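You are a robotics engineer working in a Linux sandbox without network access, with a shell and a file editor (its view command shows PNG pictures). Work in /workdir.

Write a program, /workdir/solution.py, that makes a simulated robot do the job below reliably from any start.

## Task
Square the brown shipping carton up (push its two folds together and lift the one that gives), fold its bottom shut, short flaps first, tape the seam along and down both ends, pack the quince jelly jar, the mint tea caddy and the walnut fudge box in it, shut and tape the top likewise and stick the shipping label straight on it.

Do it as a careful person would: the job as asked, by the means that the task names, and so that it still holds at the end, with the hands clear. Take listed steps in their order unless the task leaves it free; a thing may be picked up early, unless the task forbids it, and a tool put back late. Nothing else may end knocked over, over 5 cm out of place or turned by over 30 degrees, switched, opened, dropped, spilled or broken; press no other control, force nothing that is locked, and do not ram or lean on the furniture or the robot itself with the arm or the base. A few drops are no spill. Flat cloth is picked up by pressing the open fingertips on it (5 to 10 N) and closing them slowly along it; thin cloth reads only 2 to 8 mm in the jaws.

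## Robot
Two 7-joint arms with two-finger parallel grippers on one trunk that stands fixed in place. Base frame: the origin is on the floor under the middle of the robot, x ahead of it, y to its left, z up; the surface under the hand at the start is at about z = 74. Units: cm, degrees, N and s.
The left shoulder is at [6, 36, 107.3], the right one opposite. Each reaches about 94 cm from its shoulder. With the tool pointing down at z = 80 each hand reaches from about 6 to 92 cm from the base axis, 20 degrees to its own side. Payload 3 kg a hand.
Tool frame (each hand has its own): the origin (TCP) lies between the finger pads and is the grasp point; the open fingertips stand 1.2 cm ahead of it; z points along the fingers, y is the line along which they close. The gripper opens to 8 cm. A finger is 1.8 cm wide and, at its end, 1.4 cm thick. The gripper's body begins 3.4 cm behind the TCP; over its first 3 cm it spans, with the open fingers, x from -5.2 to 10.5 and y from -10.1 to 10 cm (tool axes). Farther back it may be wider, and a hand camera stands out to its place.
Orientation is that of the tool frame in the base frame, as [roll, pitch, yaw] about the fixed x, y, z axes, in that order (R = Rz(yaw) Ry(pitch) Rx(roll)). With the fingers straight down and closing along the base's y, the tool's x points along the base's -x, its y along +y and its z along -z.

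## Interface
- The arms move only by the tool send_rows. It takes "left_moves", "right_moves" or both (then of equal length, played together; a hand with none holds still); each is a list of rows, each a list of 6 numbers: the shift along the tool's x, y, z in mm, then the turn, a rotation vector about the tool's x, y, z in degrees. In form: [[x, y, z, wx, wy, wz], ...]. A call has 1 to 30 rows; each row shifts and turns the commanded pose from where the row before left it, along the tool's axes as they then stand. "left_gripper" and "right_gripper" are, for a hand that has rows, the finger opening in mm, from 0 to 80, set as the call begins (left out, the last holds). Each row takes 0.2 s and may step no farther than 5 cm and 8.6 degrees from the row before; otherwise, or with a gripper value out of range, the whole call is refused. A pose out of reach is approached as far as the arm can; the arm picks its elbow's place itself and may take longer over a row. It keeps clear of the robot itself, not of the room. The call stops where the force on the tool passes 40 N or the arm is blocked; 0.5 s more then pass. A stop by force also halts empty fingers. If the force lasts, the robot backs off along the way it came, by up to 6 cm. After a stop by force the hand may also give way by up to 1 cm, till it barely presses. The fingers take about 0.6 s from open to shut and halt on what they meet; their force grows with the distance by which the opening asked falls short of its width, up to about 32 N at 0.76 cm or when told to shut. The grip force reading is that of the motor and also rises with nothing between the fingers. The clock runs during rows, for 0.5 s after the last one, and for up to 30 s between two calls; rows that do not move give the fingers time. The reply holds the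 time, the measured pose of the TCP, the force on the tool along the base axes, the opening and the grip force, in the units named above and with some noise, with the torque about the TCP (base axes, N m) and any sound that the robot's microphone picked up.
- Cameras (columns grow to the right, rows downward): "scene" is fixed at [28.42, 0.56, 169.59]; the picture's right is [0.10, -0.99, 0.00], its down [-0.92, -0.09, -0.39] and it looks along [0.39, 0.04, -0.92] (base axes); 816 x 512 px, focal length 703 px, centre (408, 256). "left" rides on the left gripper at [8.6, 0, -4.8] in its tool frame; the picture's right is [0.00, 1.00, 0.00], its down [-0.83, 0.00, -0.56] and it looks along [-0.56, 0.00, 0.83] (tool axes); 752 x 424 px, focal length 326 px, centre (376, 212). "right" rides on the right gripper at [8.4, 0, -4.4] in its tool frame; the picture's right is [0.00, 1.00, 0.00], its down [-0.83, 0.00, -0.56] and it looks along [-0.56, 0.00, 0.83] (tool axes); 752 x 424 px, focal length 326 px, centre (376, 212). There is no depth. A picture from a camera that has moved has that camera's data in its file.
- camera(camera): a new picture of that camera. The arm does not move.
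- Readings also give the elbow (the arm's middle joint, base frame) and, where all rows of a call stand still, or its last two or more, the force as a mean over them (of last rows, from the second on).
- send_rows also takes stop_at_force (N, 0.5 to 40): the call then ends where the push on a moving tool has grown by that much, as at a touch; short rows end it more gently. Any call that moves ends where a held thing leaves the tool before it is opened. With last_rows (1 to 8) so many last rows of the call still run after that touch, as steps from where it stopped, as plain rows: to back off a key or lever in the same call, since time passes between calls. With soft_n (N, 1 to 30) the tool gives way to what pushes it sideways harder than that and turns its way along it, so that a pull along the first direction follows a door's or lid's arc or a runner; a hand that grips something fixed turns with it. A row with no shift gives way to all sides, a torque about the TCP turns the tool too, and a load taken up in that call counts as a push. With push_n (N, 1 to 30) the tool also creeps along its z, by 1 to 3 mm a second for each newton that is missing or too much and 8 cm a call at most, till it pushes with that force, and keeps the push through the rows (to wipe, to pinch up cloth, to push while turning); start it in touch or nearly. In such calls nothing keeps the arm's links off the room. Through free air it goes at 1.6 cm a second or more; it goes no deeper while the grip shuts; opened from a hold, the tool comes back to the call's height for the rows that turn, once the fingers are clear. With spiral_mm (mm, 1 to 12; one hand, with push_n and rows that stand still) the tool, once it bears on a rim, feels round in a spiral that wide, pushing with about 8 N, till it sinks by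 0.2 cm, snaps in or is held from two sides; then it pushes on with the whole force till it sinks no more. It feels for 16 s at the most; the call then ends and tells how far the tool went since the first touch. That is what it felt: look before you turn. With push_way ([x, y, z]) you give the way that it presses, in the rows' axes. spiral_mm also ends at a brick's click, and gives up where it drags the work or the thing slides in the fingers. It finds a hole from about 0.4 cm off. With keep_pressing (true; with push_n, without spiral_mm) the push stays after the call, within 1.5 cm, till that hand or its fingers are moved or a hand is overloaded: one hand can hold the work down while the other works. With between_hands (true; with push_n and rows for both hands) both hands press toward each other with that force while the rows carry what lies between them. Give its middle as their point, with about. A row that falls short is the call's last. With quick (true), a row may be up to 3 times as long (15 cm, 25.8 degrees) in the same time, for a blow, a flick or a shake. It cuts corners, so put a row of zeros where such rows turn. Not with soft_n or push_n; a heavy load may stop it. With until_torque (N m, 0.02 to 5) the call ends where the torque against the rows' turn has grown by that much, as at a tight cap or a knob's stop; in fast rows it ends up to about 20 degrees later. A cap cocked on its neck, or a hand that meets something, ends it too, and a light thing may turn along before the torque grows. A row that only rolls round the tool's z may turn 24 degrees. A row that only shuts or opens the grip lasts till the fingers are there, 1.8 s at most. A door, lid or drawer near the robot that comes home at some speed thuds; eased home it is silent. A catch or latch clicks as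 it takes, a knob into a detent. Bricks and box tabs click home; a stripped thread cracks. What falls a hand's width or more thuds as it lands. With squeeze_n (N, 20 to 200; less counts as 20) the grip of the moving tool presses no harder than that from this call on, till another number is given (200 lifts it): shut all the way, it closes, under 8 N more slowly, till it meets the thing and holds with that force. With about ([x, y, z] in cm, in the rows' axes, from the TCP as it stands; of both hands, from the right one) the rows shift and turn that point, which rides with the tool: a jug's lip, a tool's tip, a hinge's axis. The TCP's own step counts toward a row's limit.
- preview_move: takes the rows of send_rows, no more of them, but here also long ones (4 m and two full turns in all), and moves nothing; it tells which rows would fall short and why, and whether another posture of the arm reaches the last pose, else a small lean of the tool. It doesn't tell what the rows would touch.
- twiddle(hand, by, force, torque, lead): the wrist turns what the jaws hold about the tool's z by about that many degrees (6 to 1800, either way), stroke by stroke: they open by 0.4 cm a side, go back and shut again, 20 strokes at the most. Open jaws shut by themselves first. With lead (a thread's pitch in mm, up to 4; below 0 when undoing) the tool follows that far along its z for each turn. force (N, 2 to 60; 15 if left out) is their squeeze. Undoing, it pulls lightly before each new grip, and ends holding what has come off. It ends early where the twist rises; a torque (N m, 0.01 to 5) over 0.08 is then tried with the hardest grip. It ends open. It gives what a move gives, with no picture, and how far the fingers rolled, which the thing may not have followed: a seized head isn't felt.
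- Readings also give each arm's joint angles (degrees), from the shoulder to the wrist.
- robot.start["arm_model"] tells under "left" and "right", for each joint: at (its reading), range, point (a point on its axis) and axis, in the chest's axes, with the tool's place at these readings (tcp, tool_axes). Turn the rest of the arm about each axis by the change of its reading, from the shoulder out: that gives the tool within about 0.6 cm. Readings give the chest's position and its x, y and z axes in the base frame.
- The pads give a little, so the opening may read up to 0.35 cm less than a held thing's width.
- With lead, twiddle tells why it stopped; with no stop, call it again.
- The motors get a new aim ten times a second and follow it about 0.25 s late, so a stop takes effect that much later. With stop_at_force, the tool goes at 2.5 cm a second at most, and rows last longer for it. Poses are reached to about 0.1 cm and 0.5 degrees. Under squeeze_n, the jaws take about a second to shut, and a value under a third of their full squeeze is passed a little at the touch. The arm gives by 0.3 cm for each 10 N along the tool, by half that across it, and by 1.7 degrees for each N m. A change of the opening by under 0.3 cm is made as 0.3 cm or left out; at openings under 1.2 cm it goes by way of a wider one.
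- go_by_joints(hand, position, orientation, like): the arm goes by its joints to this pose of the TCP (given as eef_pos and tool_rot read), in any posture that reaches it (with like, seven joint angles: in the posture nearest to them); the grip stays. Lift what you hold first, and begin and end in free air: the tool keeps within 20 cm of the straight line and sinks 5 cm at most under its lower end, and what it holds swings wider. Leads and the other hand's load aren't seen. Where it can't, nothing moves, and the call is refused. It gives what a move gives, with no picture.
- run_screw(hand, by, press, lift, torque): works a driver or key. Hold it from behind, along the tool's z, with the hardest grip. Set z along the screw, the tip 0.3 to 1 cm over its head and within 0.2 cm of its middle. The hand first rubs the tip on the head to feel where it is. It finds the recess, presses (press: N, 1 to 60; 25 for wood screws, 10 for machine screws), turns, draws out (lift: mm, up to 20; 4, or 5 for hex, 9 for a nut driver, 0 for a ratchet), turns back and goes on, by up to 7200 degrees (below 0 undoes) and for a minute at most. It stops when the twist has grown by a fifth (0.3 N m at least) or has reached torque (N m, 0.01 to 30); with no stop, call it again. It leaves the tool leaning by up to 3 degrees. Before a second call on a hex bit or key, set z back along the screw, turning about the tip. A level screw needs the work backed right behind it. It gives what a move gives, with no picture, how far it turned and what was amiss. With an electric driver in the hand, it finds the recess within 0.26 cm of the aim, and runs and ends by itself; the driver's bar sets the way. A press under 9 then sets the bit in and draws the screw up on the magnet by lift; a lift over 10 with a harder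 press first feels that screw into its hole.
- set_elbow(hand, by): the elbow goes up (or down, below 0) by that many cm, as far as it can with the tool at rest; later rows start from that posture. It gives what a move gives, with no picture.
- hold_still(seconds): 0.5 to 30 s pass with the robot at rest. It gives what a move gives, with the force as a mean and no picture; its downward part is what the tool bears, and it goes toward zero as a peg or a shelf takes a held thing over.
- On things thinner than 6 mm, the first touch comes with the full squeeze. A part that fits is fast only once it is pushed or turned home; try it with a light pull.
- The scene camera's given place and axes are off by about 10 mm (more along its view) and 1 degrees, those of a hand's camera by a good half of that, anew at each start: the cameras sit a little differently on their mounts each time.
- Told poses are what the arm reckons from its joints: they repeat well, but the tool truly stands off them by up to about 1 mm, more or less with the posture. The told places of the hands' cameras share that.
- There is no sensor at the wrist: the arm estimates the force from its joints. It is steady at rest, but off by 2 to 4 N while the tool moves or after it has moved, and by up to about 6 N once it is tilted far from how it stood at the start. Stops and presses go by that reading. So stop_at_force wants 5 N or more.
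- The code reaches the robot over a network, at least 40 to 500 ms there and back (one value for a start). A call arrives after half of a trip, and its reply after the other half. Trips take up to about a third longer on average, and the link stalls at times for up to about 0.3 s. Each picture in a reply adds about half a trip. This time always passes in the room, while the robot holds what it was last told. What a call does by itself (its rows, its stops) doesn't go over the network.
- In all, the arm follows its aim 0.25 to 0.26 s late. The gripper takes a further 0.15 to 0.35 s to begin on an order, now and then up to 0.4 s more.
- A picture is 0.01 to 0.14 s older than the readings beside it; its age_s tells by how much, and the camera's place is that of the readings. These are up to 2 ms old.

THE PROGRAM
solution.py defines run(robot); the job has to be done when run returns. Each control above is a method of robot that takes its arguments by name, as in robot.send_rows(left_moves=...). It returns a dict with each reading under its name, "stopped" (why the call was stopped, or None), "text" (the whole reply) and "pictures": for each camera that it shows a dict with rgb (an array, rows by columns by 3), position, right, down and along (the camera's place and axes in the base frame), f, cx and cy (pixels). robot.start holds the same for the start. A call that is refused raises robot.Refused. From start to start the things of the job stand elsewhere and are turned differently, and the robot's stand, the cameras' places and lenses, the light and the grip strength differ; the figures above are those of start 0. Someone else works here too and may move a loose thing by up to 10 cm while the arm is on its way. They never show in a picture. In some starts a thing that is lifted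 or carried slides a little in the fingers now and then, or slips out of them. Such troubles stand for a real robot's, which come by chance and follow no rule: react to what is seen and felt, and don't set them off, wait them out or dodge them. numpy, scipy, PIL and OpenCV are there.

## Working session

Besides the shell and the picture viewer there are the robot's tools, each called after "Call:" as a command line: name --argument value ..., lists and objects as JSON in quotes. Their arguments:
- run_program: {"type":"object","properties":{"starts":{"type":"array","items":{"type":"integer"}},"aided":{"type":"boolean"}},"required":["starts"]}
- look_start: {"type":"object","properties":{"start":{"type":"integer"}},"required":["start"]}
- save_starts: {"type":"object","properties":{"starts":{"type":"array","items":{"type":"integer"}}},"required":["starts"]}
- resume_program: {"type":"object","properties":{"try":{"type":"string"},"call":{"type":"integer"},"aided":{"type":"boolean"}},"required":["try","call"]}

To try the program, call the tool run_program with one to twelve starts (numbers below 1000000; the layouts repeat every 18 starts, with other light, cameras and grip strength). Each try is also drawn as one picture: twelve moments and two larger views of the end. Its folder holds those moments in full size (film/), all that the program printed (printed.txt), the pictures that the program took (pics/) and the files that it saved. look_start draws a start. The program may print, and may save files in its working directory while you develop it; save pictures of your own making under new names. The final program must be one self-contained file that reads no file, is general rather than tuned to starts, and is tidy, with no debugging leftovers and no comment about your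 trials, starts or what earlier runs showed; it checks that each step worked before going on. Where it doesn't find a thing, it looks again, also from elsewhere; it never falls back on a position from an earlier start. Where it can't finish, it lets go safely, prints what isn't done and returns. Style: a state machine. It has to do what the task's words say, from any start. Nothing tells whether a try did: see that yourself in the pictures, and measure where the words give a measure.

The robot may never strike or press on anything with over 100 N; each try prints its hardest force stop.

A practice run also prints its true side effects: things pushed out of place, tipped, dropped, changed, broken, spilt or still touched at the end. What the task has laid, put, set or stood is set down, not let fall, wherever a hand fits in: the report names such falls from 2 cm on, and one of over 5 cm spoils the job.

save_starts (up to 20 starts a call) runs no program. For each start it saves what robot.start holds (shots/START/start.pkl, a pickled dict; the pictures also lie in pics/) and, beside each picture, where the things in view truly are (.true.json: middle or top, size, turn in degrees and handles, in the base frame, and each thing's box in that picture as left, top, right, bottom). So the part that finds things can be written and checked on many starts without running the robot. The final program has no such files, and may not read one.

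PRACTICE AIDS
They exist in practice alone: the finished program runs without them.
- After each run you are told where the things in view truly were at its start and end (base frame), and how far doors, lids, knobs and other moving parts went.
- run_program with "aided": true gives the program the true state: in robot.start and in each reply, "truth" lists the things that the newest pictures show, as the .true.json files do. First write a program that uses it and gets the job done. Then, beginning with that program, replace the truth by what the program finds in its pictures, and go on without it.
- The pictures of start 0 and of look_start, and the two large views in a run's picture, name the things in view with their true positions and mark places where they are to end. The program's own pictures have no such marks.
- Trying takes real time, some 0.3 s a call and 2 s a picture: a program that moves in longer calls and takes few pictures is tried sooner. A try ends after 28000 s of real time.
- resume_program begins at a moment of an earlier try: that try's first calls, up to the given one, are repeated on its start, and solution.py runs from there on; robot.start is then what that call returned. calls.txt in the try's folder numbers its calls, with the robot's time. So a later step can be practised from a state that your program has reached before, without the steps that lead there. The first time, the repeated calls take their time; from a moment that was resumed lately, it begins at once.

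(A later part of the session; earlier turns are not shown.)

```bash
cd /workdir && cat src/e_arms.py src/f_poses.py
```

```text
# ---------------------------------------------------------------- arms

class Setback(Exception):
    """A step did not go as planned."""


CAMERA = pose([8.5, 0, -4.6], axes([-.562, 0, .827], Y))
PARK = both(lambda side: pose([52, 31 * side, 113], DOWN))
EASY_JOINTS = both(lambda side: np.array([-side, -16, 5 * side, 130, side, 62, 3 * side], float))


def sight(eye, target, heading=None):
    """Tool pose that puts the hand's camera at eye, looking at target."""
    along = unit(np.subtract(target, eye))
    ahead = Z if heading is None else [cos(heading), sin(heading), 1]
    return pose(eye, axes(along, np.cross(ahead, along))) @ np.linalg.inv(CAMERA)


def row(A, B):
    spin = Rotation.from_matrix(A[:3, :3].T @ B[:3, :3]).as_rotvec(degrees=True)
    return [*(10 * local(A, B[:3, 3])).tolist(), *spin.tolist()]


class Arms:
    """The robot's controls, in terms of poses in the base frame."""

    def __init__(self, robot):
        self.robot, self.reading, self.sounds = robot, robot.start, []
        self.settle()

    def at(self, hand):
        R = Rotation.from_euler('xyz', self.reading[hand + '_tool_rot'], degrees=True).as_matrix()
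        return pose(self.reading[hand + '_eef_pos'], R)

    def force(self, hand):
        return np.array(self.reading[hand + '_ft_force'])

    def width(self, hand):
        return self.reading[hand + '_grip_width']

    def settle(self):
        """Takes the measured poses as the commanded ones, as the robot does after a stop."""
        self.aim = {hand: self.at(hand) for hand in HANDS}

    def call(self, control, **arguments):
        try:
            self.reading = getattr(self.robot, control)(**arguments)
        except self.robot.Refused as refusal:
            self.settle()
            raise Setback(f'a motion was refused ({refusal})')
        self.sounds += re.findall(r'\w+', ' '.join(re.findall(r'heard:(.*)', self.reading['text'])))
        return self.reading['stopped']

    def wait(self, seconds):
        self.call('hold_still', seconds=seconds)

    def picture(self, hand):
        return self.robot.camera(camera=hand)['pictures'][hand]

    def move(self, left=None, right=None, step=4., spin=8., rest=0, grip=None, **options):
        """Takes the hands through a pose or a list of poses each. Tells whether a touch ended the motion."""
        ways = {hand: np.reshape(way, (-1, 4, 4)) for hand, way in zip(HANDS, (left, right)) if way is not None}
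        track = {hand: [self.aim[hand]] for hand in ways}
        for goals in zip(*ways.values()):
            legs = [(poses[-1], goal) for poses, goal in zip(track.values(), goals)]
            count = max(1, math.ceil(np.max([np.divide(apart(*leg), (step, spin)) for leg in legs]) - 1e-6))
            for poses, leg in zip(track.values(), legs):
                poses += [blend(*leg, k / count) for k in range(1, count + 1)]
        rows = {hand: [row(a, b) for a, b in zip(poses, poses[1:])] + [[0.] * 6] * rest for hand, poses in track.items()}
        if grip is not None:
            options.update({hand + '_gripper': float(min(grip, 80)) for hand in ways})
        for first in range(0, max(map(len, rows.values())), 30):
            stopped = self.call('send_rows', **{hand + '_moves': rows[hand][first:first + 30] for hand in ways}, **options)
            if stopped:
                self.settle()
                if 'stop_at_force' in options and 'changed by' in stopped:
                    return True
                raise Setback(stopped)
            self.aim.update({hand: poses[min(first + 30, len(poses) - 1)] for hand, poses in track.items()})
            if 'push_n' in options:
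                self.aim.update({hand: self.at(hand) for hand in ways})
            elif any(np.max(np.divide(apart(self.aim[hand], self.at(hand)), (3.5, 12))) > 1 for hand in ways):
                self.settle()
                raise Setback('a pose was out of reach')
        return False

    def nudge(self, hand, by, **options):
        return self.move(**{hand: shifted(self.aim[hand], by)}, **options)

    def grip(self, hand, opening, **options):
        """Sets the opening in mm and returns the width between the fingers in cm."""
        self.nudge(hand, [0, 0, 0], grip=opening, rest=5, **options)
        return self.width(hand)

    def stroke(self, hand, by, toward, force, idle, step=.4, lead_in=3):
        """Moves a hand along a surface while it presses toward it. idle is its force reading out of touch."""
        T, push = self.aim[hand], float(np.clip(force - idle @ toward, 1, 30))
        self.move(**{hand: [T] * lead_in + [shifted(T, by)]}, step=step, push_n=push, push_way=(toward @ T[:3, :3]).tolist())

    def heard(self, sound):
        """Whether this sound came up since the last time of asking."""
        sounds, self.sounds = self.sounds, []
        return sound in sounds

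    def jump(self, hand, T, like):
        """Goes to a pose by the joints, into the posture nearest to the given one."""
        angles = Rotation.from_matrix(T[:3, :3]).as_euler('xyz', degrees=True)
        stopped = self.call('go_by_joints', hand=hand, position=T[:3, 3].tolist(), orientation=angles.tolist(),
                            like=[float(q) for q in like])
        self.settle()
        if stopped:
            raise Setback(stopped)

    def twisted(self, hand):
        return abs(self.reading[hand + '_joint angles'] - EASY_JOINTS[hand])[[0, 2, 4]].max() > 55

    def park(self, *hands):
        """Brings hands that are clear of the work to their resting poses, in an untwisted posture."""
        self.move(**{hand: PARK[hand] for hand in hands}, spin=7, grip=80)
        for hand in hands:
            if abs(self.reading[hand + '_joint angles'] - EASY_JOINTS[hand]).max() > 25:
                self.jump(hand, PARK[hand], EASY_JOINTS[hand])
        self.aim.update({hand: self.at(hand) for hand in hands})


# ---------------------------------------------------------------- where the hands go

TIP = 1.2
SIDEWAYS = axes(-Z, -Y)
FOLD, FOLD_OPENING, FOLD_OFFSET = 19.4, 14, -2.4   # the TCP's y at the touch, the opening, the TCP's x
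ROLLER = np.array([-17., -3.3, 0])
GUN_GRIP = pose([-3.1, -1.7, 4.2], DOWN)
GUN_CARRY = pose([62, -20, 113], axes(Y, Z))
LABEL_JOINTS = [-5, 25, 15, 123, -150, 30, 60]

# Eye, target and heading of the left camera's first views; the right one takes their mirror images.
SURVEY = np.array([[44, 26, 122, 74, 12, 74, -10], [58, 42, 118, 76, 8, 74, -70],
                   [42, 20, 110, 90, 14, 78, 25], [58, 24, 118, 68, 18, 74, -25]], float)
LOOKS = np.array([[-13, 23, 33], [-20, 17, 31], [-4, 24, 30]], float)

# For each gift: the tool's roll and yaw in the carton, the grip in the gift's frame, and the TCP's way down.
Berth = collections.namedtuple('Berth', 'roll yaw grip width way')
BERTHS = {
    'jar': Berth(12, -90, [0, 0, 6.1], 5.4, [[0, 4.15, 16], [0, 4.15, 6.3]]),
    'caddy': Berth(0, 0, [0, 0, 6.8], 5.2, [[4.4, 1.2, 18.5], [4.4, 1.2, 12], [5.7, 1.5, 11], [5.7, 1.5, 7.4]]),
    'fudge': Berth(5, -90, [0, 1.5, 3.9], 4.6, [[-.6, -1.7, 16], [-.6, -1.7, 5.4]]),
}


def sweep(first, last):
    return np.linspace(first, last, 1 + math.ceil(abs(last - first) / 10))


def rising_fold_pose(F, y, angle):
    """Left fingertips on the fold that rises, from its place y in the flat carton's frame F."""
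    press = np.interp(angle, (5, 10, 24, 45, 52, 62, 72, 87), (1.3, .8, -.4, -1.2, -1.2, -1.75, -1.8, -2.9))
    sink = np.interp(angle, (2, 26, 52, 62, 87), (0, .8, .8, .2, -.2))
    return F @ pose([FOLD_OFFSET, y - press - 22.3 * (1 - cos(angle)) + drift(angle), .62 + 22.3 * sin(angle) - sink], SIDEWAYS)


def resting_fold_pose(F, y, angle):
    """Right fingertips behind the fold that stays down, leaning away as the wall rises."""
    lean = np.interp(angle, (52, 62, 72), (0, 14, 22))
    return F @ placed(turn(X, lean) @ SIDEWAYS, [-.9, 0, TIP], [FOLD_OFFSET, y + 2.1 + drift(angle), .2 + lean / 24])


def drift(angle):
    """How far the carton is slid to the left while it opens, to leave room for bending it past square."""
    return np.interp(angle, (62, 72, 80, 87), (0, 2, 6, 11))


def beside_fold(F, side, gap, z=TIP + .2):
    return F @ pose([FOLD_OFFSET, side * (FOLD + gap), z], SIDEWAYS)


def fold_room(F, things):
    """Clearance of the left and of the right hand at the folds of a flat carton whose frame is F."""
    hand = hand_points(FOLD_OPENING / 10)
    ways = [beside_fold(F, 1, 0)], [beside_fold(F, -1, 0)] + [resting_fold_pose(F, -FOLD, angle) for angle in (62, 66)]
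    return np.array([clearance(np.vstack([apply(T, hand) for T in way]), things) for way in ways])


def best_slide(F, things, edge):
    """The shift of the flat carton that leaves the hands most room at its folds, and that room."""
    outline = apply(F, lattice((-12.7, 12.7), (-18.6, 18.6), (.5, .5)))
    options = [(fold_room(F, things).min(), np.zeros(3))]
    for x in np.arange(edge + 3 - F[0, 3], 3, 1.5):
        slide = np.array([x, 0, 0])
        for _ in range(5):
            left, right = np.minimum(fold_room(shifted(F, slide), things), 1.8)
            slide[1] += (left - right) / 2
        if min(clearance(outline + share * slide, things) for share in (.25, .5, .75, 1)) > -.2:
            options.append((fold_room(shifted(F, slide), things).min(), slide))
    room, slide = max(options, key=lambda option: min(option[0], 1.8) * (1 - .015 * np.linalg.norm(option[1])))
    return slide, min(room, 1.8)


def beside_flap(reach, hinge, angle, radius, off):
    """Distance from the carton's middle and height of a point beside a flap, outside it if off > 0."""
    return reach - radius * sin(angle) + off * cos(angle), hinge + radius * cos(angle) + off * sin(angle)


def short_flap_pose(C, side, angle, y=0):
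    """One open finger against the outside of a short flap."""
    radius = np.interp(angle, (0, 25, 45, 65, 85, 110, 135), (6, 5.5, 4.8, 4.2, 3.6, 3.3, 3.2))
    x, z = beside_flap(LENGTH + .15, SHORT_HINGE, angle, radius, .2)
    edge = np.interp(angle, (65, 85), (5.4, 4))
    return C @ placed(turn(Y, 20 * side) @ axes(-Z, Y), [0, -side * edge, TIP], [side * x, y, z])


def at_long_flap(C, side, lean, tool_point, x, y, z):
    return C @ placed(turn(X, -lean * side) @ axes(-Z, side * Y), tool_point, [x, side * y, z])


def long_flap_pose(C, side, angle, x=0, lean=33):
    """Both fingertips against the outside of a long flap."""
    radius = np.interp(angle, (0, 25, 45, 65, 80, 95), (6, 5.7, 5.2, 4.4, 3.8, 3.4))
    edge = np.interp(angle + lean, (78, 98), (-.9, .9))
    return at_long_flap(C, side, lean, [edge, 0, TIP], x, *beside_flap(WIDTH + .15, LONG_HINGE, angle, radius, .2))


def spreading_pose(C, side, angle):
    """Both fingertips against the inside of a long flap."""
    radius = np.interp(angle, (-125, -95, -75, -25), (4.2, 4.6, 5, 5.4))
    lean = np.interp(angle, (-95, -75, -50, -25), (0, 10, 20, 25))
    edge = np.interp(angle, (-95, -75), (-.9, .9))
    return at_long_flap(C, side, lean, [edge, 0, TIP], 0, *beside_flap(WIDTH + .15, LONG_HINGE, angle, radius, -.2))


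def raising_pose(C, side, angle, gap=0):
    """The sides of the fingers against the edge of a long flap that leans outward."""
    y, z = beside_flap(WIDTH + .15, LONG_HINGE, angle, FLAP, 0)
    return at_long_flap(C, side, np.interp(angle, (-70, -58, -45, -30), (30, 20, 5, 0)), [-.9, 0, -.4], 0, y + gap, z)


def clamp_pose(C, side, half):
    """Fingertips flat on a long wall, near the end next to the robot."""
    up = turn(Y, -30) @ Z
    return C @ placed(axes(-side * cos(8) * Y - sin(8) * up, up), [.7, 0, TIP], [-7, side * half, 1.5])


def seam_hold_pose(C, x, z, lean):
    """A fingertip on either side of the seam."""
    return C @ placed(turn(Y, -lean) @ DOWN, [.9, 0, TIP], [x, 0, z])


def gun_pose(C, roller, x, z, lean):
    """The gun's roller in the plane of the seam, its handle leaning toward the robot."""
    return C @ placed(turn(Y, -lean) @ axes(Y, Z), roller, [x, 0, z])


def gift_tool(name):
    berth = BERTHS[name]
    return turn(X, berth.roll) @ turn(Z, berth.yaw) @ DOWN


def label_pose(F, x, z, pitch):
    """The hand pitched forward with one finger over the other, as it holds the label's end."""
    return F @ placed(axes([sin(pitch), 0, -cos(pitch)], -Y), [0, 0, TIP], [x, 0, z])
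```

```bash
cd /workdir && sed -n 1,290p src/g_job.py
```

```text
# ---------------------------------------------------------------- the job

STEPS = ['squaring the carton', 'shutting the bottom', 'taping the bottom', 'packing the gifts', 'shutting the top',
         'taping the top', 'sticking the label on']
VISITS = 7


class Job:
    """The state machine. A state looks, acts on what is still to do, and names the state to follow."""

    def __init__(self, robot):
        self.arms = Arms(robot)
        self.mounts = both(lambda side: np.eye(4))
        self.things, self.views = {}, []
        self.carton = self.edge = self.site = self.heading = self.held = None
        self.packed, self.done = [], set()
        self.visit = 0

    @property
    def end(self):
        return 'top' if 'taping the bottom' in self.done else 'bottom'

    # ------------------------------------------------------------ looking

    def look(self, **poses):
        twisted = [hand for hand in poses if self.arms.twisted(hand)]
        if twisted:
            self.arms.park(*twisted)
        self.arms.move(**poses, spin=7, rest=1, grip=80)
        self.arms.aim.update({hand: self.arms.at(hand) for hand in poses})
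        return [self.snap(hand) for hand in poses]

    def snap(self, hand):
        return View(hand, self.arms.picture(hand), self.mounts[hand])

    def see_carton(self, *hands):
        """Brings the carton's model up to date, from other places too if one look does not do."""
        centre, self.views = self.carton.T[:3, 3], []
        for offset in LOOKS:
            eyes = both(lambda side: np.maximum(centre + offset * [1, side, 1], [0, -99, 113]))
            self.views += self.look(**{hand: sight(eyes[hand], centre) for hand in hands or HANDS})
            found = find_carton(self.views, self.carton)
            if found:
                self.carton = found
                return found
        raise Setback('the carton is not where it can be seen')

    def see_thing(self, name, hand, hover):
        """Finds a thing from the pose that hover gives for it, and follows it if it has been moved."""
        for attempt in range(4):
            guess = self.things[name]
            views = self.look(**{hand: hover(guess)})
            found = find_thing(name, views, guess)
            for offset in LOOKS:
                if found is None:
                    views += self.look(**{hand: sight(guess[:3, 3] + offset * [1, .4 * HANDS[hand], 1.2], guess[:3, 3])})
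                    found = find_thing(name, views, guess)
            if found is None:
                break
            self.things[name] = found
            if len(views) == 1 and np.max(np.divide(apart(found, guess), (1.5, 8))) < 1:
                return found
        raise Setback(f'the {name} is not where it can be seen')

    def survey(self):
        self.arms.park(*HANDS)
        views = []
        for eye, target, (heading,) in (np.split(view, (3, 6)) for view in SURVEY):
            eye = eye + self.visit * np.array([1.5, -1, -1])
            views += self.look(**both(lambda side: sight(eye * [1, side, 1], target * [1, side, 1], heading * side)))
        self.mounts, matches = calibrate(views)
        if matches < 150:
            raise Setback('the pictures show too little to calibrate the cameras')
        for view in views:
            view.T = view.told @ self.mounts[view.hand]
        self.edge, self.carton = find_edge(views), find_flat_carton(views)
        self.things = {name: find_thing(name, views) for name in BULK}
        missing = [name for name, found in {'table': self.edge, 'carton': self.carton, **self.things}.items() if found is None]
        if missing:
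            raise Setback('not seen: ' + ', '.join(missing))
        self.site = np.array([max(59.5, self.edge + 12.5), self.carton.place[1]])
        self.heading = np.interp(self.site[0], (62, 68), (0, -20))
        return 'lay_out'

    # ------------------------------------------------------------ squaring and turning the carton

    def lay_out(self):
        """Slides the flat carton to where the hands have room at its folds."""
        carton = self.see_carton()
        if carton.skew > 45:
            return 'stand_up'
        F = level([*carton.place, TABLE], carton.yaw)
        slide, room = best_slide(F, self.things, self.edge)
        if room - fold_room(F, self.things).min() < max(.15, room / 6) * (1 + self.visit / 2):
            return 'square'
        arms, hand = self.arms, 'left' if carton.place[1] > 0 else 'right'
        press = F @ pose([0, -1, 3.6], DOWN)
        arms.move(**{hand: shifted(press, 12 * Z)})
        arms.move(**{hand: press}, step=2)
        if not arms.nudge(hand, -2.4 * Z, step=.4, stop_at_force=6):
            raise Setback('the fingers did not meet the flat carton')
        arms.nudge(hand, -.6 * Z)
        arms.nudge(hand, slide + .4 * unit(slide), step=.7)
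        arms.nudge(hand, 16 * Z, step=3)
        self.carton.place += slide[:2]
        return 'lay_out'

    def square(self):
        """Pushes the folds together, lifts the one that gives and bends the walls past square, so that they stay."""
        arms, F = self.arms, level([*self.carton.place, TABLE], self.carton.yaw)
        gaps = dict(zip(HANDS.values(), np.clip(fold_room(F, self.things) / 2, .3, .7)))
        arms.move(**both(lambda side: beside_fold(F, side, gaps[side], 17)), grip=FOLD_OPENING)
        arms.move(**both(lambda side: beside_fold(F, side, gaps[side], 4)), step=1.5)
        if arms.move(**both(lambda side: beside_fold(F, side, gaps[side])), step=.4, stop_at_force=12):
            raise Setback('a finger came down on something')
        if not arms.move(**both(lambda side: beside_fold(F, side, -2.1)), step=.2, stop_at_force=6):
            raise Setback('the fingers did not meet the folds')
        high, low = (local(F, arms.aim[hand][:3, 3])[1] for hand in HANDS)
        for angles, step in (((2, 3, 5, 7, 10), .25), ((16, 24, 35, 45, 52), .6), ((57, 62, 67, 72, 76, 80, 83, 87), .5)):
            arms.move(left=[rising_fold_pose(F, high, a) for a in angles],
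                      right=[resting_fold_pose(F, low, a) for a in angles], step=step, spin=3)
        inward = X * max(0, max(59.5, self.edge + 6) - F[0, 3])
        arms.move(**{hand: shifted(arms.aim[hand], inward) for hand in HANDS}, step=.7)
        F = shifted(F, inward)
        arms.nudge('right', F[:3, :3] @ [0, -3, 2], step=1)
        arms.nudge('right', F[:3, :3] @ [0, -2, 26], step=3)
        arms.park('right')
        arms.move(left=[rising_fold_pose(F, high, a) for a in sweep(87, 135)], step=.7)
        arms.wait(11)
        arms.move(left=[shifted(rising_fold_pose(F, high, a), [0, .2, .3]) for a in sweep(125, 87)], step=.8)
        arms.nudge('left', F[:3, :3] @ [0, 2, 1], step=.5)
        arms.nudge('left', F[:3, :3] @ [0, 3, 9], step=2)
        self.carton = self.carton.changed(place=apply(F, [0, low + 11.5 + drift(87), 0])[:2], skew=90.)
        return 'check_square'

    def check_square(self):
        skew = self.see_carton().skew
        if skew < 45:
            return 'lay_out'
        if abs(skew - 90) > 14:
            raise Setback('the walls do not stay square')
        return 'stand_up'

    def stand_up(self):
        """Pinches a long flap of the lying carton and swings the end that faces the robot to the top."""
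        carton = self.carton if self.visit == 0 and self.end == 'bottom' else self.see_carton()
        if not carton.lying:
            return 'fold_short_flaps' if self.end == 'bottom' else 'spread_flaps'
        arms, goal = self.arms, carton.changed(place=self.site.copy(), yaw=90 + self.heading, lying=False)
        grip = pose([8.4, WIDTH + .15, 11.5], turn(Y, 45) @ DOWN)
        back = carton.T @ grip @ pose(-9 * Z)
        arms.park('right')
        arms.move(left=[lifted(back, 110), back], spin=6, grip=55)
        arms.move(left=carton.T @ grip, step=1)
        self.pinch('left')
        way = [carton.grounded(blend(carton.T, goal.T, max(0, k - 2) / 22), min(2.5, .5 + k / 2)) for k in range(25)]
        self.carton = goal
        arms.move(left=[T @ grip for T in way])
        arms.move(left=goal.T @ grip, step=.3)
        arms.grip('left', 30)
        arms.move(left=goal.T @ grip @ pose(-7 * Z), step=1.5)
        arms.move(left=lifted(arms.aim['left'], 112))
        self.done.add('squaring the carton')
        return 'fold_short_flaps' if self.end == 'bottom' else 'spread_flaps'

    def pinch(self, hand):
        if not .1 < self.arms.grip(hand, 0, squeeze_n=200) < 1:
            raise Setback('the fingers missed the flap')

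    def stands_at(self, yaw):
        carton = self.carton
        return np.linalg.norm(carton.place - self.site) < 2.5 and abs(wrap(carton.yaw - self.heading - yaw, 180)) < 8

    def swing(self, yaw):
        """Pinches a long flap and slides the standing carton to the work site, turned to this yaw."""
        goal = self.carton.changed(place=self.site.copy(), yaw=self.heading + yaw)
        yaws = [90 + wrap(carton.yaw - 90) for carton in (self.carton, goal)]
        hand = 'left' if np.mean(yaws) - self.heading < 100 else 'right'
        grip = pose([0, WIDTH + .15, LONG_HINGE + 6], turn(Z, 180 * (min(yaws) > 81)) @ DOWN)
        self.arms.park(*(other for other in HANDS if other != hand))
        self.arms.move(**{hand: shifted(self.carton.T @ grip, 7 * Z)}, grip=55)
        self.arms.move(**{hand: self.carton.T @ grip}, step=1.5)
        self.pinch(hand)
        way = [blend(self.carton.T, goal.T, k / 12) @ grip for k in range(1, 13)]
        self.carton = goal
        self.arms.move(**{hand: way}, step=.8, spin=4)
        self.arms.grip(hand, 30)
        self.arms.nudge(hand, 9 * Z, step=2)

    def tip_over(self):
        """Takes the carton between both hands and lays it on an end, its open side toward the robot."""
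        arms, carton = self.arms, self.carton
        place = np.array([max(62, self.edge + 8), self.site[1]])
        goal = carton.changed(place=place, yaw=0, lying=True, taped=[False, True], flaps=carton.flaps[::-1].copy())
        goal.flaps[:, ::2] = goal.flaps[:, 2::-2]
        C, E = carton.T, goal.T @ pose([0, 0, 0], turn(Y, 180))
        arms.move(**both(lambda side: shifted(clamp_pose(C, side, 11), 9 * Z)), spin=6, grip=50)
        arms.move(**both(lambda side: clamp_pose(C, side, 9.5)), step=1.5)
        arms.move(**both(lambda side: clamp_pose(C, side, 7.6)), step=.2)
        way = [carton.grounded(blend(C, E, k / 18), min(1.2, .5 + .3 * k)) for k in range(19)]
        self.carton = goal
        arms.move(**both(lambda side: [clamp_pose(T, side, 7.6) for T in way]))
        arms.move(**both(lambda side: clamp_pose(E, side, 7.6)), step=.2)
        arms.move(**both(lambda side: clamp_pose(E, side, 11)), step=.5)
        arms.move(**both(lambda side: shifted(clamp_pose(E, side, 14), 12 * Z)))
        arms.park(*HANDS)
        return 'stand_up'

    # ------------------------------------------------------------ flaps

    def bend(self, place, first, last, lift=9):
        """Comes down beside flaps at the first angles, holds them at the last so that the creases set, and leaves."""
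        def path(shares):
            return {hand: [place(side, first[hand] + share * (last[hand] - first[hand])) for share in shares]
                    for hand, side in HANDS.items() if hand in first}

        self.arms.move(**{hand: shifted(T, lift * Z) for hand, (T,) in path([0]).items()}, grip=80)
        self.arms.move(**path([0]), step=2)
        self.arms.move(**path(np.linspace(0, 1, 13)[1:]), step=.45, spin=3)
        self.arms.wait(11)
        self.arms.move(**path(np.linspace(1, .5, 6)[1:]), step=.55, spin=3)
        self.arms.move(**{hand: lifted(self.arms.aim[hand], self.carton.T[2, 3] + 19) for hand in first}, step=2)

    def fold_short_flaps(self):
        self.see_carton()
        if self.carton.lying:
            return 'stand_up'
        if self.end == 'bottom':
            self.carton = self.carton.facing(self.heading + 60)
        flaps, tall = self.carton.flaps[0], 'caddy' in self.packed
        todo = [hand for hand, angle, least in zip(HANDS, flaps[::2], (45 if tall else 84, 84)) if angle < least]
        if not todo:
            return 'fold_long_flaps'
        if not self.stands_at(90):
            self.swing(90)
            return 'fold_short_flaps'
        C, last = self.carton.T, dict(left=103 if tall else 158, right=160 if tall else 158)
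        first = {hand: min(0, angle) - 20 for hand, angle in zip(HANDS, flaps[::2]) if hand in todo}
        self.bend(lambda side, angle: short_flap_pose(C, side, angle), first, last)
        flaps[::2] = [.57 * last[hand] for hand in HANDS]
        return 'fold_short_flaps'

    def fold_long_flaps(self):
        if self.visit:
            self.see_carton()
        yaw = 180 if 'caddy' in self.packed else 0
        if min(self.carton.flaps[0, 1::2]) > 34:
            self.done.add('shutting the ' + self.end)
            self.carton = self.carton.facing(self.heading)
            return 'take_gun'
        if not self.stands_at(yaw) and max(abs(self.carton.flaps[0, 1::2])) < 15:
            self.swing(yaw)
            return 'fold_long_flaps'
        carton = self.carton.facing(self.heading)
        if carton.flaps[0, 2] < 80:
            self.trap_near_flap(carton.T)
        else:
            self.bend(lambda side, angle: long_flap_pose(carton.T, side, angle), both(lambda side: -20), both(lambda side: 99), 8)
        self.carton.flaps[0, 1::2] = 57
        return 'fold_long_flaps'

    def trap_near_flap(self, C):
        """Folds the long flaps while the near short flap, which would spring up in their way, is held down."""
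        arms = self.arms

        def fold(side, angle):
            return long_flap_pose(C, side, angle, x=4 * (side < 0))

        start = dict(left=short_flap_pose(C, -1, 45, y=2.5), right=fold(-1, -20))
        arms.move(**{hand: shifted(T, 9 * Z) for hand, T in start.items()}, grip=80)
        arms.move(**start, step=1.5)
        arms.move(left=[short_flap_pose(C, -1, a, y=2.5) for a in sweep(55, 97)], step=.4)
        arms.move(right=[fold(-1, a) for a in sweep(-10, 55)], step=.4)
        arms.nudge('left', 13 * Z, step=1.5)
        arms.move(left=shifted(fold(1, -20), 8 * Z))
        arms.move(left=fold(1, -20), step=1.5)
        arms.move(left=[fold(1, a) for a in sweep(-10, 55)], step=.4)
        arms.move(**both(lambda side: [fold(side, a) for a in sweep(65, 99)]), step=.4)
        arms.wait(11)
        arms.move(**both(lambda side: [fold(side, a) for a in sweep(85, 35)]), step=.55)
        arms.move(**both(lambda side: shifted(fold(side, 35), 9 * Z)), step=2)

    def spread_flaps(self):
        """Bends the long flaps outward, to let the hand into the carton."""
        if self.see_carton().lying:
            return 'stand_up'
        self.carton = self.carton.facing(self.heading + 45)
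        flaps = self.carton.flaps[0]
```

```bash
cd /workdir && sed -n 290,560p src/g_job.py; cat dev/truth.py dev/trace.py dev/aided.py build.py tmp/pics.py
```

```text
        flaps = self.carton.flaps[0]
        if max(flaps[1::2]) < -55:
            return 'pick_gift'
        if not self.stands_at(0) and max(abs(flaps[1::2])) < 15:
            self.swing(0)
            return 'spread_flaps'
        C = self.carton.T
        self.bend(lambda side, angle: spreading_pose(C, side, angle), both(lambda side: 20), both(lambda side: -125), 7)
        flaps[1::2] = -75
        return 'spread_flaps'

    def raise_flaps(self):
        """Brings the long flaps upright again."""
        if self.visit:
            self.see_carton()
        arms, C, flaps = self.arms, self.carton.T, self.carton.flaps[0]
        angles = {side: flaps[2 - side] for side in HANDS.values()}
        if min(angles.values()) > -12:
            return 'fold_short_flaps'
        arms.move(**both(lambda side: shifted(raising_pose(C, side, angles[side], 1.8), 7 * Z)), grip=80)
        arms.move(**both(lambda side: raising_pose(C, side, angles[side], 1.8)), step=1.5)
        arms.move(**both(lambda side: [raising_pose(C, side, a) for a in np.linspace(angles[side], -3, 8)]), step=.5, spin=3)
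        arms.move(**both(lambda side: long_flap_pose(C, side, 15 + 5 * self.visit, lean=20)), step=.5, spin=3)
        arms.wait(10)
        arms.move(**both(lambda side: long_flap_pose(C, side, -20)), step=.5)
        arms.move(**both(lambda side: shifted(long_flap_pose(C, side, -20), 9 * Z)))
        flaps[1::2] = -2
        return 'raise_flaps'

    # ------------------------------------------------------------ tape

    def take_gun(self):
        arms = self.arms
        arms.park('left')
        grip = self.see_thing('gun', 'right', lambda T: shifted(T @ GUN_GRIP, 16 * Z)) @ GUN_GRIP
        arms.move(right=shifted(grip, 7 * Z), step=2, grip=50)
        if arms.move(right=grip, step=.5, stop_at_force=12):
            raise Setback('the fingers came down on the gun')
        if not 1.8 < arms.grip('right', 0, squeeze_n=200) < 2.7:
            raise Setback('the fingers missed the handle')
        self.held, self.gun_place = 'gun', grip
        arms.move(right=[shifted(grip, z * Z) for z in (1, 3.5, 7.5, 14)])
        arms.move(right=GUN_CARRY, spin=7, rest=2)
        return 'tape'

    def tape(self):
        """Runs one strip up the far end, along the seam and down the near end."""
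        arms = self.arms
        arms.move(right=GUN_CARRY, spin=7, rest=2)
        roller = find_roller(self.snap('right'))
        if roller is None:
            return 'return_gun'
        self.see_carton('left')
        C = self.carton.T
        ahead = C[:3, 0]

        def gun(x, z, lean):
            return gun_pose(C, roller, x, z, lean)

        arms.move(left=seam_hold_pose(C, -8, 16, 35), grip=80)
        arms.move(left=seam_hold_pose(C, -8, 7, 35), step=.6)
        arms.move(left=seam_hold_pose(C, -8, 6.2, 35), step=.3, rest=2, grip=40)
        arms.move(left=seam_hold_pose(C, -8, 4.5, 35), step=.3)
        arms.move(right=gun(14.5, 9, -10))
        arms.move(right=gun(14.5, .65, -10), step=1.5)
        arms.move(right=gun(11.7, .65, -10), step=.3, rest=2)
        arms.move(right=[gun(11.7, 4.6, -10), gun(12.9, 5.2, -10), gun(12.7, 7.6, -10), gun(10.4, 7.6, -6)], step=.35, spin=1)
        arms.move(right=gun(10.4, 4.5, -6), step=.2, stop_at_force=6)
        arms.move(left=seam_hold_pose(C, -8, 4.7, 35), step=.3)
        arms.stroke('right', -10.4 * ahead, -Z, 9)
        arms.nudge('left', 4 * Z - 2 * ahead, step=.6)
        arms.park('left')
        arms.stroke('right', -10.7 * ahead, -Z, 9)
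        arms.nudge('right', 1.2 * Z, step=.4)
        arms.move(right=gun(-12, 7.5, 45), step=.6, spin=4)
        arms.move(left=seam_hold_pose(C, 4.7, 13, 6), grip=60)
        arms.move(left=seam_hold_pose(C, 4.7, 6, 6), step=1)
        arms.move(left=seam_hold_pose(C, 4.7, 4.6, 6), step=.3)
        arms.move(right=[gun(-14, 6, 65), gun(-13.6, 4.4, 75)], step=.6, spin=4)
        arms.stroke('right', 0 * Z, ahead, 7, lead_in=9)
        arms.stroke('right', -2.9 * Z, ahead, 7, step=.25, lead_in=0)
        arms.nudge('right', -2 * ahead, step=.6)
        arms.nudge('left', 9 * Z, step=2)
        arms.park('left')
        arms.move(right=[gun(-15, 8, 60), gun(-12, 14, 20)], spin=5)
        self.carton.flaps[0], self.carton.taped[0] = 90, True
        return 'return_gun'

    def return_gun(self):
        arms, place = self.arms, self.gun_place @ pose([1, 0, 0])
        arms.move(right=GUN_CARRY)
        arms.move(right=shifted(place, 14 * Z))
        arms.move(right=shifted(place, 4 * Z), step=2)
        arms.move(right=shifted(place, -.6 * Z), step=.3, stop_at_force=9)
        arms.grip('right', 45)
        self.held, self.things['gun'] = None, place @ np.linalg.inv(GUN_GRIP)
        arms.nudge('right', 14 * Z, step=2)
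        arms.park('right')
        return 'check_tape'

    def check_tape(self):
        carton = self.see_carton()
        carton.taped[0] = min(carton.flaps[0, 1::2]) > 80 and is_taped(self.views, carton)
        if not carton.taped[0]:
            return 'fold_long_flaps'
        bottom = self.end == 'bottom'
        self.done.add('taping the ' + self.end)
        return 'tip_over' if bottom else 'take_label'

    # ------------------------------------------------------------ gifts

    def pick_gift(self):
        waiting = [name for name in GIFTS if name not in self.packed]
        if not waiting:
            self.done.add('packing the gifts')
            return 'raise_flaps'
        arms, name = self.arms, waiting[0]
        berth = BERTHS[name]
        hold = pose(np.add(berth.grip, BOARD * Z), gift_tool(name))

        def grip_of(T):
            return level(T[:3, 3], wrap(yaw_of(T if name == 'fudge' else self.things['gift board']), 180)) @ hold

        grip = grip_of(self.see_thing(name, 'left', lambda T: shifted(grip_of(T), 10 * Z)))
        arms.move(left=shifted(grip, 4.5 * Z), step=2, grip=10 * berth.width + 16)
        if arms.move(left=grip, step=.5, stop_at_force=10):
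            raise Setback(f'the fingers came down on the {name}')
        if abs(arms.grip('left', 0, squeeze_n=20) - berth.width) > .6:
            raise Setback(f'the fingers missed the {name}')
        self.held, self.gift_place = name, grip
        arms.move(left=lifted(grip, TABLE + 19.5 + berth.grip[2]), step=2)
        return 'put_gift'

    def put_gift(self):
        arms, name = self.arms, self.held
        berth = BERTHS[name]
        floor = self.see_carton('right').T @ pose(-LID * Z)
        way = [floor @ pose(point, gift_tool(name)) for point in berth.way]
        above = lifted(way[0], TABLE + 19.5 + berth.grip[2])
        arms.move(left=above, step=2, spin=5)
        arms.move(left=way, step=.5, stop_at_force=12)
        if arms.at('left')[2, 3] > way[-1][2, 3] + 2:
            arms.move(left=lifted(arms.aim['left'], above[2, 3]), step=1.5)
            raise Setback(f'the {name} met something on its way down')
        arms.grip('left', 10 * arms.width('left') + 9)
        self.held = None
        del self.things[name]
        arms.move(left=way[-2::-1] + [above], step=1)
        self.packed.append(name)
        return 'check_gift'

    def check_gift(self):
        self.see_carton()
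        return 'pick_gift'

    # ------------------------------------------------------------ label

    def take_label(self):
        """Pinches the end of the label that stands out from the feeder and peels it off."""
        arms = self.arms
        arms.park('left')
        end = pose([-LABEL[0], 0, LABEL[2]])
        L = self.see_thing('label', 'right', lambda T: T @ end @ pose(14 * Z, DOWN)) @ end
        arms.jump('right', label_pose(L, -3, 14, 52), LABEL_JOINTS)
        arms.move(right=label_pose(L, -2, 0, 52), step=1.5, grip=26)
        arms.move(right=label_pose(L, 1.5, 0, 52), step=.5)
        arms.move(right=label_pose(L, 1.6, 1, 52), step=.25, rest=4, grip=0, squeeze_n=200)
        self.held = 'label'
        arms.move(right=[label_pose(L, x, z, 52) for x, z in ((3, 4), (5, 8))], step=.5)
        arms.move(right=label_pose(L, 4, 14, 52), step=1)
        return 'stick_label'

    def stick_label(self):
        """Lets the label's free end touch down on the right long flap and lays the rest down behind it."""
        arms = self.arms
        F = self.see_carton('left').T @ pose([0, -3.7, LID])
        arms.move(right=label_pose(F, -2.4, 12, 62), step=1.5)
        arms.move(right=[label_pose(F, *at) for at in ((-2.4, 6.5, 62), (-2.6, 5.2, 62), (-3.2, 3.8, 60), (-3.6, 2.6, 54), (-3.8, 2, 48))],
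                  step=.4, spin=2)
        arms.grip('right', 12)
        self.held = None
        arms.move(right=[label_pose(F, x, z, 48) for x, z in ((-8, 2), (-10, 5))], step=.3)
        arms.move(right=label_pose(F, -10, 18, 48))
        arms.jump('right', PARK['right'], EASY_JOINTS['right'])
        return 'smooth_label'

    def smooth_label(self):
        arms = self.arms
        carton = self.see_carton()
        label = find_stuck_label(self.views, carton)
        if label is None:
            return 'take_label'
        arms.park('left')
        spots = [label @ pose([x, 0, TIP], DOWN) for x in np.linspace(4.7, -4.7, 7)]
        arms.move(right=shifted(spots[0], 6 * Z), grip=30)
        arms.move(right=shifted(spots[0], Z), step=1)
        if not arms.nudge('right', -2 * Z, step=.2, stop_at_force=6):
            raise Setback('the fingers did not meet the label')
        touch = arms.aim['right'][2, 3]
        arms.move(right=[lifted(T, touch + z) for T in spots for z in (1.2, -.3, -.3, 1.2)], step=.75)
        arms.nudge('right', 16 * Z, step=3)
        return 'check_label'

    def check_label(self):
        carton = self.see_carton()
        label = find_stuck_label(self.views, carton)
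        if label is not None and abs(wrap(yaw_of(label) - carton.yaw, 180)) < 8:
            self.done.add('sticking the label on')
        return None

    # ------------------------------------------------------------ setbacks

    def recover(self, state):
        """Brings the hands up out of the work and names the state to go on with."""
        arms = self.arms
        carrier = None if self.held is None else 'left' if self.held in GIFTS else 'right'
        if self.held in ('gun', *GIFTS) and arms.width(carrier) < 1.5:
            state, self.held, carrier = 'take_gun' if self.held == 'gun' else 'pick_gift', None, None
        arms.settle()
        for hand in HANDS:
            if hand != carrier:
                arms.grip(hand, max(30, 10 * arms.width(hand) + 6))
            T = arms.aim[hand] @ pose(-1.5 * Z * (hand != carrier))
            arms.move(**{hand: [T, lifted(T, max(T[2, 3], 110))]}, step=1.5)
        arms.park(*(hand for hand in HANDS if hand != carrier))
        return {'square': 'check_square', 'tape': 'return_gun', 'tip_over': 'stand_up'}.get(state, state)

    def let_go(self):
        """Puts back what a hand still holds and clears the work."""
        if self.held == 'gun':
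            self.return_gun()
        elif self.held in GIFTS:
            self.arms.move(left=lifted(self.gift_place, self.arms.aim['left'][2, 3]), step=2)
            self.arms.move(left=self.gift_place, step=.5, stop_at_force=10)
            self.arms.grip('left', 75)
            self.arms.nudge('left', 15 * Z, step=2)
        self.arms.park(*HANDS)


def run(robot):
    job, state, visits, trouble = Job(robot), 'survey', collections.Counter(), None
    while state:
        stage = state, job.end, len(job.packed)
        job.visit = visits[stage]
        visits[stage] += 1
        if job.visit == VISITS:
            break
        try:
            state = getattr(job, state)()
        except Setback as setback:
            trouble = setback
            for attempt in range(3):
                with contextlib.suppress(Setback):
                    state = job.recover(state)
                    break
    with contextlib.suppress(Setback):
        job.let_go()
    undone = [step for step in STEPS if step not in job.done]
    print(f'Not done: {", ".join(undone)}. Last trouble: {trouble}.' if undone else 'The carton is packed, taped and labelled.')


# ---- dev: truth -> models
CN = 'brown shipping carton'
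TN = {'jar': 'quince jelly jar', 'caddy': 'mint tea caddy', 'fudge': 'walnut fudge box', 'gun': 'red tape gun', 'label': 'shipping label',
      'mailing board': 'mailing board', 'gift board': 'gift board'}
def merged(views):
    return {t['name']: t for v in views for t in v.truth or []}
def true_thing(name, T):
    t = T.get(TN[name])
    if not t: return None
    return level([*t['centre'][:2], TABLE], wrap(t['yaw'] + {'gun': 0, 'label': 90, 'mailing board': 90}.get(name, -90)))
def true_K(T):
    g = lambda n: T.get((CN + ' ' + n).strip())
    al = [180 - g(n)['now'] if n[0] == 'b' else g(n)['now'] for n in ('left wall', 'right wall', 'back wall') if g(n)]
    al = float(np.mean(al)) if al else 90.
    d = np.array([-cos(al), sin(al), 0]); n = np.array([sin(al), cos(al), 0])
    W = {'front': -7.5 * d - .175 * Y, 'back': 7.5 * d + .175 * Y, 'left': 11 * X + .175 * n, 'right': -11 * X - .175 * n}
    P, Q, F = [], [], {}
    for w, p in W.items():
        t = g('' if w == 'front' else w + ' wall')
        if t: P.append(p); Q.append(t['centre'])
        for e, s in (('top', 1), ('bottom', -1)):
            t = g(f'{w} {e} flap')
            if t: P.append(p + Z * s * (5.1 if w in ('front', 'back') else 4.7)); Q.append(t['pivot']); F[w, s] = t['now']
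    if len(P) < 3: return None
    P, Q = np.array(P), np.array(Q, float)
    R = Rotation.align_vectors(Q - Q.mean(0), P - P.mean(0))[0].as_matrix()
    return pose(Q.mean(0) - R @ P.mean(0), R), al, F
def true_carton(T, guess):
    k = true_K(T)
    if k is None: return None
    K, al, F = k; best = None
    for sx, sy in itertools.product((1, -1), repeat=2):
        sz = sx * sy; R = K[:3, :3] * [sx, sy, sz]; skew = al if sx * sy < 0 else 180 - al
        for lying in (False, True):
            M = R @ turn(Z, skew - 90) @ turn(Y, 90) if lying else R
            if M[2, 2] < cos(9): continue
            c = guess.changed(place=K[:2, 3].copy(), yaw=yaw_of(M), lying=lying, skew=skew)
            for e, s in enumerate((sz, -sz)):
                for i, w in enumerate((('left', 'right')[sx < 0], ('back', 'front')[sy < 0], ('right', 'left')[sx < 0], ('front', 'back')[sy < 0])):
                    if (w, s) in F: c.flaps[e, i] = F[w, s]
            c.top_first = sz > 0; c.height = K[2, 3]
            cost = abs(wrap(c.yaw - guess.yaw))
            if best is None or cost < best[0]: best = cost, c
def true_roller(T, tool):
    g = T.get(TN['gun'])
    if not g: return None
    c, h = local(tool, g['centre']), local(tool, g['handles'][0])
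    return ROLLER + [c[0] + 3.1, 0, c[2] + (c[2] - h[2]) * 14.6 / 9.4]
def show(c):
    if c is None: return 'None'
    return '%s %.1f,%.1f y%.1f s%.0f %s/%s' % ('LY' if c.lying else 'ST', *c.place, c.yaw, c.skew, *(','.join('%.0f' % a for a in f) for f in c.flaps))


# ---- dev: logging
import pickle, sys, time
LOG = dict(pictures=[], finds=[]); TRACE = open('trace.txt', 'w'); JOB = []
def note(*a): print(*a, file=TRACE, flush=True)
def fmt(v, n=1): return ','.join(f'%.{n}f' % x for x in v)
_call, _snap, _init = Arms.call, Job.snap, Job.__init__
NCALL = [0]
def call(self, control, **a):
    n = len(self.sounds); NCALL[0] += 1
    try: s = _call(self, control, **a)
    except Setback as e:
        note('   REFUSED', control, e); raise
    r = self.reading; f = sys._getframe(1)
    while f.f_back and not isinstance(f.f_locals.get('self'), Job): f = f.f_back
    hands = [h for h in HANDS if h + '_moves' in a or a.get('hand') == h] or HANDS
    note(' #%d %.0fs %s:%d' % (NCALL[0], r['t'], f.f_code.co_name, f.f_lineno), 'JUMP' * (control == 'go_by_joints'), *[f"{h[0].upper()} {fmt(r[h + '_eef_pos'])} F{fmt(r[h + '_ft_force'], 0)} w{r[h + '_grip_width']:.2f} q{fmt(r[h + '_joint angles'], 0)} e{r[h + '_elbow'][1]:.0f}" for h in hands],
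         *self.sounds[n:], 'STOP ' + s[:150] if s else '', *[l[:140] for l in r['text'].split('\n') if 'reach' in l or 'short' in l])
    return s
def snap(self, hand):
    r = self.arms.robot.camera(camera=hand); p = r['pictures'][hand]; NCALL[0] += 1
    v = View(hand, p, self.mounts[hand]); v.truth = r.get('truth'); v.tool = self.arms.at(hand); v.index = len(LOG['pictures'])
    LOG['pictures'].append(dict({k: x for k, x in p.items() if k != 'rgb'}, hand=hand, truth=v.truth, tool=v.tool, width=self.arms.width(hand), state=STATE[0], call=NCALL[0],
                                other=self.arms.at('left' if hand == 'right' else 'right')))
    return v
def init(self, robot):
    _init(self, robot); JOB[:] = [self]
Arms.call, Job.snap, Job.__init__ = call, snap, init
STATE = ['']
def dump():
    j = JOB[0]; LOG['mounts'] = j.mounts
    pickle.dump(LOG, open('log.pkl', 'wb'))
def plain(x): return dict(vars(x)) if isinstance(x, Carton) else x
SAVES = {}
def traced(name):
    f = getattr(Job, name)
    def g(self, *a):
        if name != 'recover':
            STATE[0] = name
            SAVES[NCALL[0]] = name, copy.deepcopy({k: plain(v) for k, v in vars(self).items() if k not in ('arms', 'views')})
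            LOG['saves'] = SAVES
        note('==', name, self.visit, 'after call', NCALL[0])
        try: return f(self, *a)
        except Setback as e:
            note('!! SETBACK', name, str(e)[:200]); print('!', name, '#%d' % NCALL[0], str(e)[:90]); raise
        finally: dump()
    setattr(Job, name, g)
for _n in STATES_DEV: traced(_n)
def peek(job):
    T = {}
    for cam in ('left', 'right', 'scene'):
        T.update({t['name']: t for t in job.arms.robot.camera(camera=cam).get('truth') or []}); NCALL[0] += 1
    return show(true_carton(T, job.carton)) + ' FL' + fmt(job.arms.force('left'), 0) + ' FR' + fmt(job.arms.force('right'), 0)


# ---- dev: truth in place of vision
def logged(kind, views, guess, out, text):
    LOG['finds'].append(dict(kind=kind, views=[v.index for v in views], guess=plain(guess), out=plain(out), state=STATE[0])); note('   >', kind, text)
    return out
def find_carton(views, guess):
    c = true_carton(merged(views), guess)
    if c and STATE[0] in ('check_gift', 'fold_long_flaps'):
        M = merged(views); note('   > gifts', *[f"{n} {fmt(local(c.T, M[TN[n]]['centre']))} t{M[TN[n]].get('tilt')}" for n in GIFTS if TN[n] in M and np.linalg.norm(M[TN[n]]['centre'][:2] - c.place) < 14])
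    return logged('carton', views, guess, c, show(c) + '   (guess ' + show(guess) + ')')
def find_flat_carton(views): return find_carton(views, Carton([0, 0], 0, True, 2))
def find_edge(views): return true_carton(merged(views), Carton([0, 0], 0, True, 2)).place[0] - 18
def find_thing(name, views, guess=None):
    T = true_thing(name, merged(views)); return logged(name, views, guess, T, T is not None and '%s y%.0f' % (fmt(T[:2, 3]), yaw_of(T)))
def find_roller(view):
    r = true_roller(merged([view]), view.tool); return logged('roller', [view], None, r, r is not None and fmt(r))
def is_taped(views, carton): return logged('tape', views, carton, True, '')
def find_stuck_label(views, carton):
    t = merged(views).get(TN['label']); T = None
    if t and abs(local(carton.T, t['centre'])[2] - LID) < 1: T = level(t['centre'], carton.yaw + wrap(t['yaw'] + 90 - carton.yaw, 180))
    return logged('stuck', views, carton, T, T is not None and fmt(local(carton.T, T[:3, 3])) + ' y%.1f' % (yaw_of(T) - carton.yaw))
"""python3 build.py final|aided|shadow [extra files] [--resume RUN CALL] [--until STATE[:END]]"""
import sys, glob, re, pickle
mode = sys.argv[1]; args = sys.argv[2:]
s = ''.join(open(f).read() for f in sorted(glob.glob('/workdir/src/*.py')))
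if mode != 'final':
    names = sorted(set(re.findall(r"(?:return|else|state = |: )\s*'([a-z_]+)'", s)) & set(re.findall(r'    def (\w+)\(self\):', s)) | {'survey', 'recover'})
    s += '\nSTATES_DEV = %r\n' % names + open('/workdir/dev/truth.py').read() + open('/workdir/dev/trace.py').read() + open(f'/workdir/dev/{mode}.py').read()
    for a in args:
        if a.endswith('.py'): s += open(a).read()
    if '--until' in args:
        st, _, end = args[args.index('--until') + 1].partition(':')
        s += f"\n_u = Job.{st}\nJob.{st} = lambda self: None if {end!r} in ('', self.end) else _u(self)\n"
    if '--resume' in args:
        run, call = args[args.index('--resume') + 1:][:2]
        name, state = pickle.load(open(f'/workdir/runs/{run}/log.pkl', 'rb'))['saves'][int(call)]
        s += f"""
_state = pickle.loads({pickle.dumps(state, 2)!r})
def _resume(self):
    self.arms.wait(.5); self.arms.settle(); vars(self).update(_state); NCALL[0] += {call}
    c = self.carton; self.carton = Carton([0, 0], 0, True); vars(self.carton).update(c)
    return {name!r}
Job.survey = _resume
_Arms = Arms.__init__
def _ai(self, robot):
    self.robot, self.sounds = robot, []; self.reading = robot.hold_still(seconds=.5); self.settle()
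Arms.__init__ = _ai
"""
open('/workdir/solution.py', 'w').write(s)
print(mode, len(s.split('\n')), 'lines')
"""pics.py RUNGLOB STATE_REGEX [cols scale hand]: sheet of the program's pictures"""
import sys, glob, re, pickle; sys.path.insert(0, '/workdir/tmp')
from logs import *
def pictures(d):
    L = pickle.load(open(d + '/log.pkl', 'rb')); files = sorted(f for f in glob.glob(d + '/pics/*.png') if not f.split('/')[-1].startswith('000_'))
    assert len(files) >= len(L['pictures']), (len(files), len(L['pictures']))
    for p, f in zip(L['pictures'], sorted(files, key=lambda f: int(f.split('/')[-1].split('_')[0]))): p['file'] = f; assert p['hand'] in f
    return L
def rgb(p): return cv2.imread(p['file'])[:, :, ::-1].copy()
if __name__ == '__main__':
    ims, labels = [], []
    for d in sorted(glob.glob(f'/workdir/runs/{sys.argv[1]}')):
        for i, p in enumerate(pictures(d)['pictures']):
            if re.search(sys.argv[2], p['state']) and (len(sys.argv) < 6 or p['hand'][0] == sys.argv[5]): ims.append(rgb(p)); labels.append(f"{d.split('/')[-1]} {i} {p['state']}")
    sheet(ims, int(sys.argv[3]), float(sys.argv[4]), labels=labels); print(len(ims))
```

```bash
cd /workdir && cat tmp/ed.py tmp/tr.py && python3 tmp/tr.py '069_start2[23]' '^tape' | cut -c1-150 | head -120
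```

```text
def edit(p, *pairs):
    p = '/workdir/' + p; s = open(p).read()
    for a, b in pairs:
        assert s.count(a) == 1, (s.count(a), a)
        s = s.replace(a, b)
    open(p, 'w').write(s)
def between(p, a, b, new):
    p = '/workdir/' + p; s = open(p).read(); i = s.index(a); j = s.index(b, i)
    open(p, 'w').write(s[:i] + new + s[j:])
"""tr.py RUN [regex on state] : compact trace of the carton finds"""
import sys, re, glob
for d in sorted(glob.glob(f'/workdir/runs/{sys.argv[1]}*')):
    print('##', d.split('/')[-1]); st = ''; pat = sys.argv[2] if len(sys.argv) > 2 else '.'
    for l in open(d + '/trace.txt'):
        if l.startswith('=='): w = l.split(); st = f'{w[1]}.{w[2]}@{w[-1]}'
        elif re.search(pat, st):
            if l.startswith('   >'): print(' ', st, re.sub(r'\(guess.*|90,90,90,90|carton ', '', l[4:].rstrip()).replace('-0,', '0,'))
            elif l.startswith('!!'): print(' ', l.rstrip()[:110])
## 069_start22
  tape.0@99  roller -16.9,-3.3,0.4
  tape.0@99  ST 59.5,4.1 y0.1 s87 91,53,92,53/0,1,0,0   
  tape.0@316  roller -16.8,-3.3,0.1
  tape.0@316  ST 59.7,4.4 y-0.1 s91 90,40,88,40/   
## 069_start23
  tape.0@99  roller -16.9,-3.3,0.2
  tape.0@99  ST 63.7,-6.2 y-6.4 s87 92,53,92,53/0,0,0,1   
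  tape.0@302  roller -17.0,-3.3,0.1
  tape.0@302  ST 64.1,-5.7 y-6.9 s91 90,41,88,40/   
```

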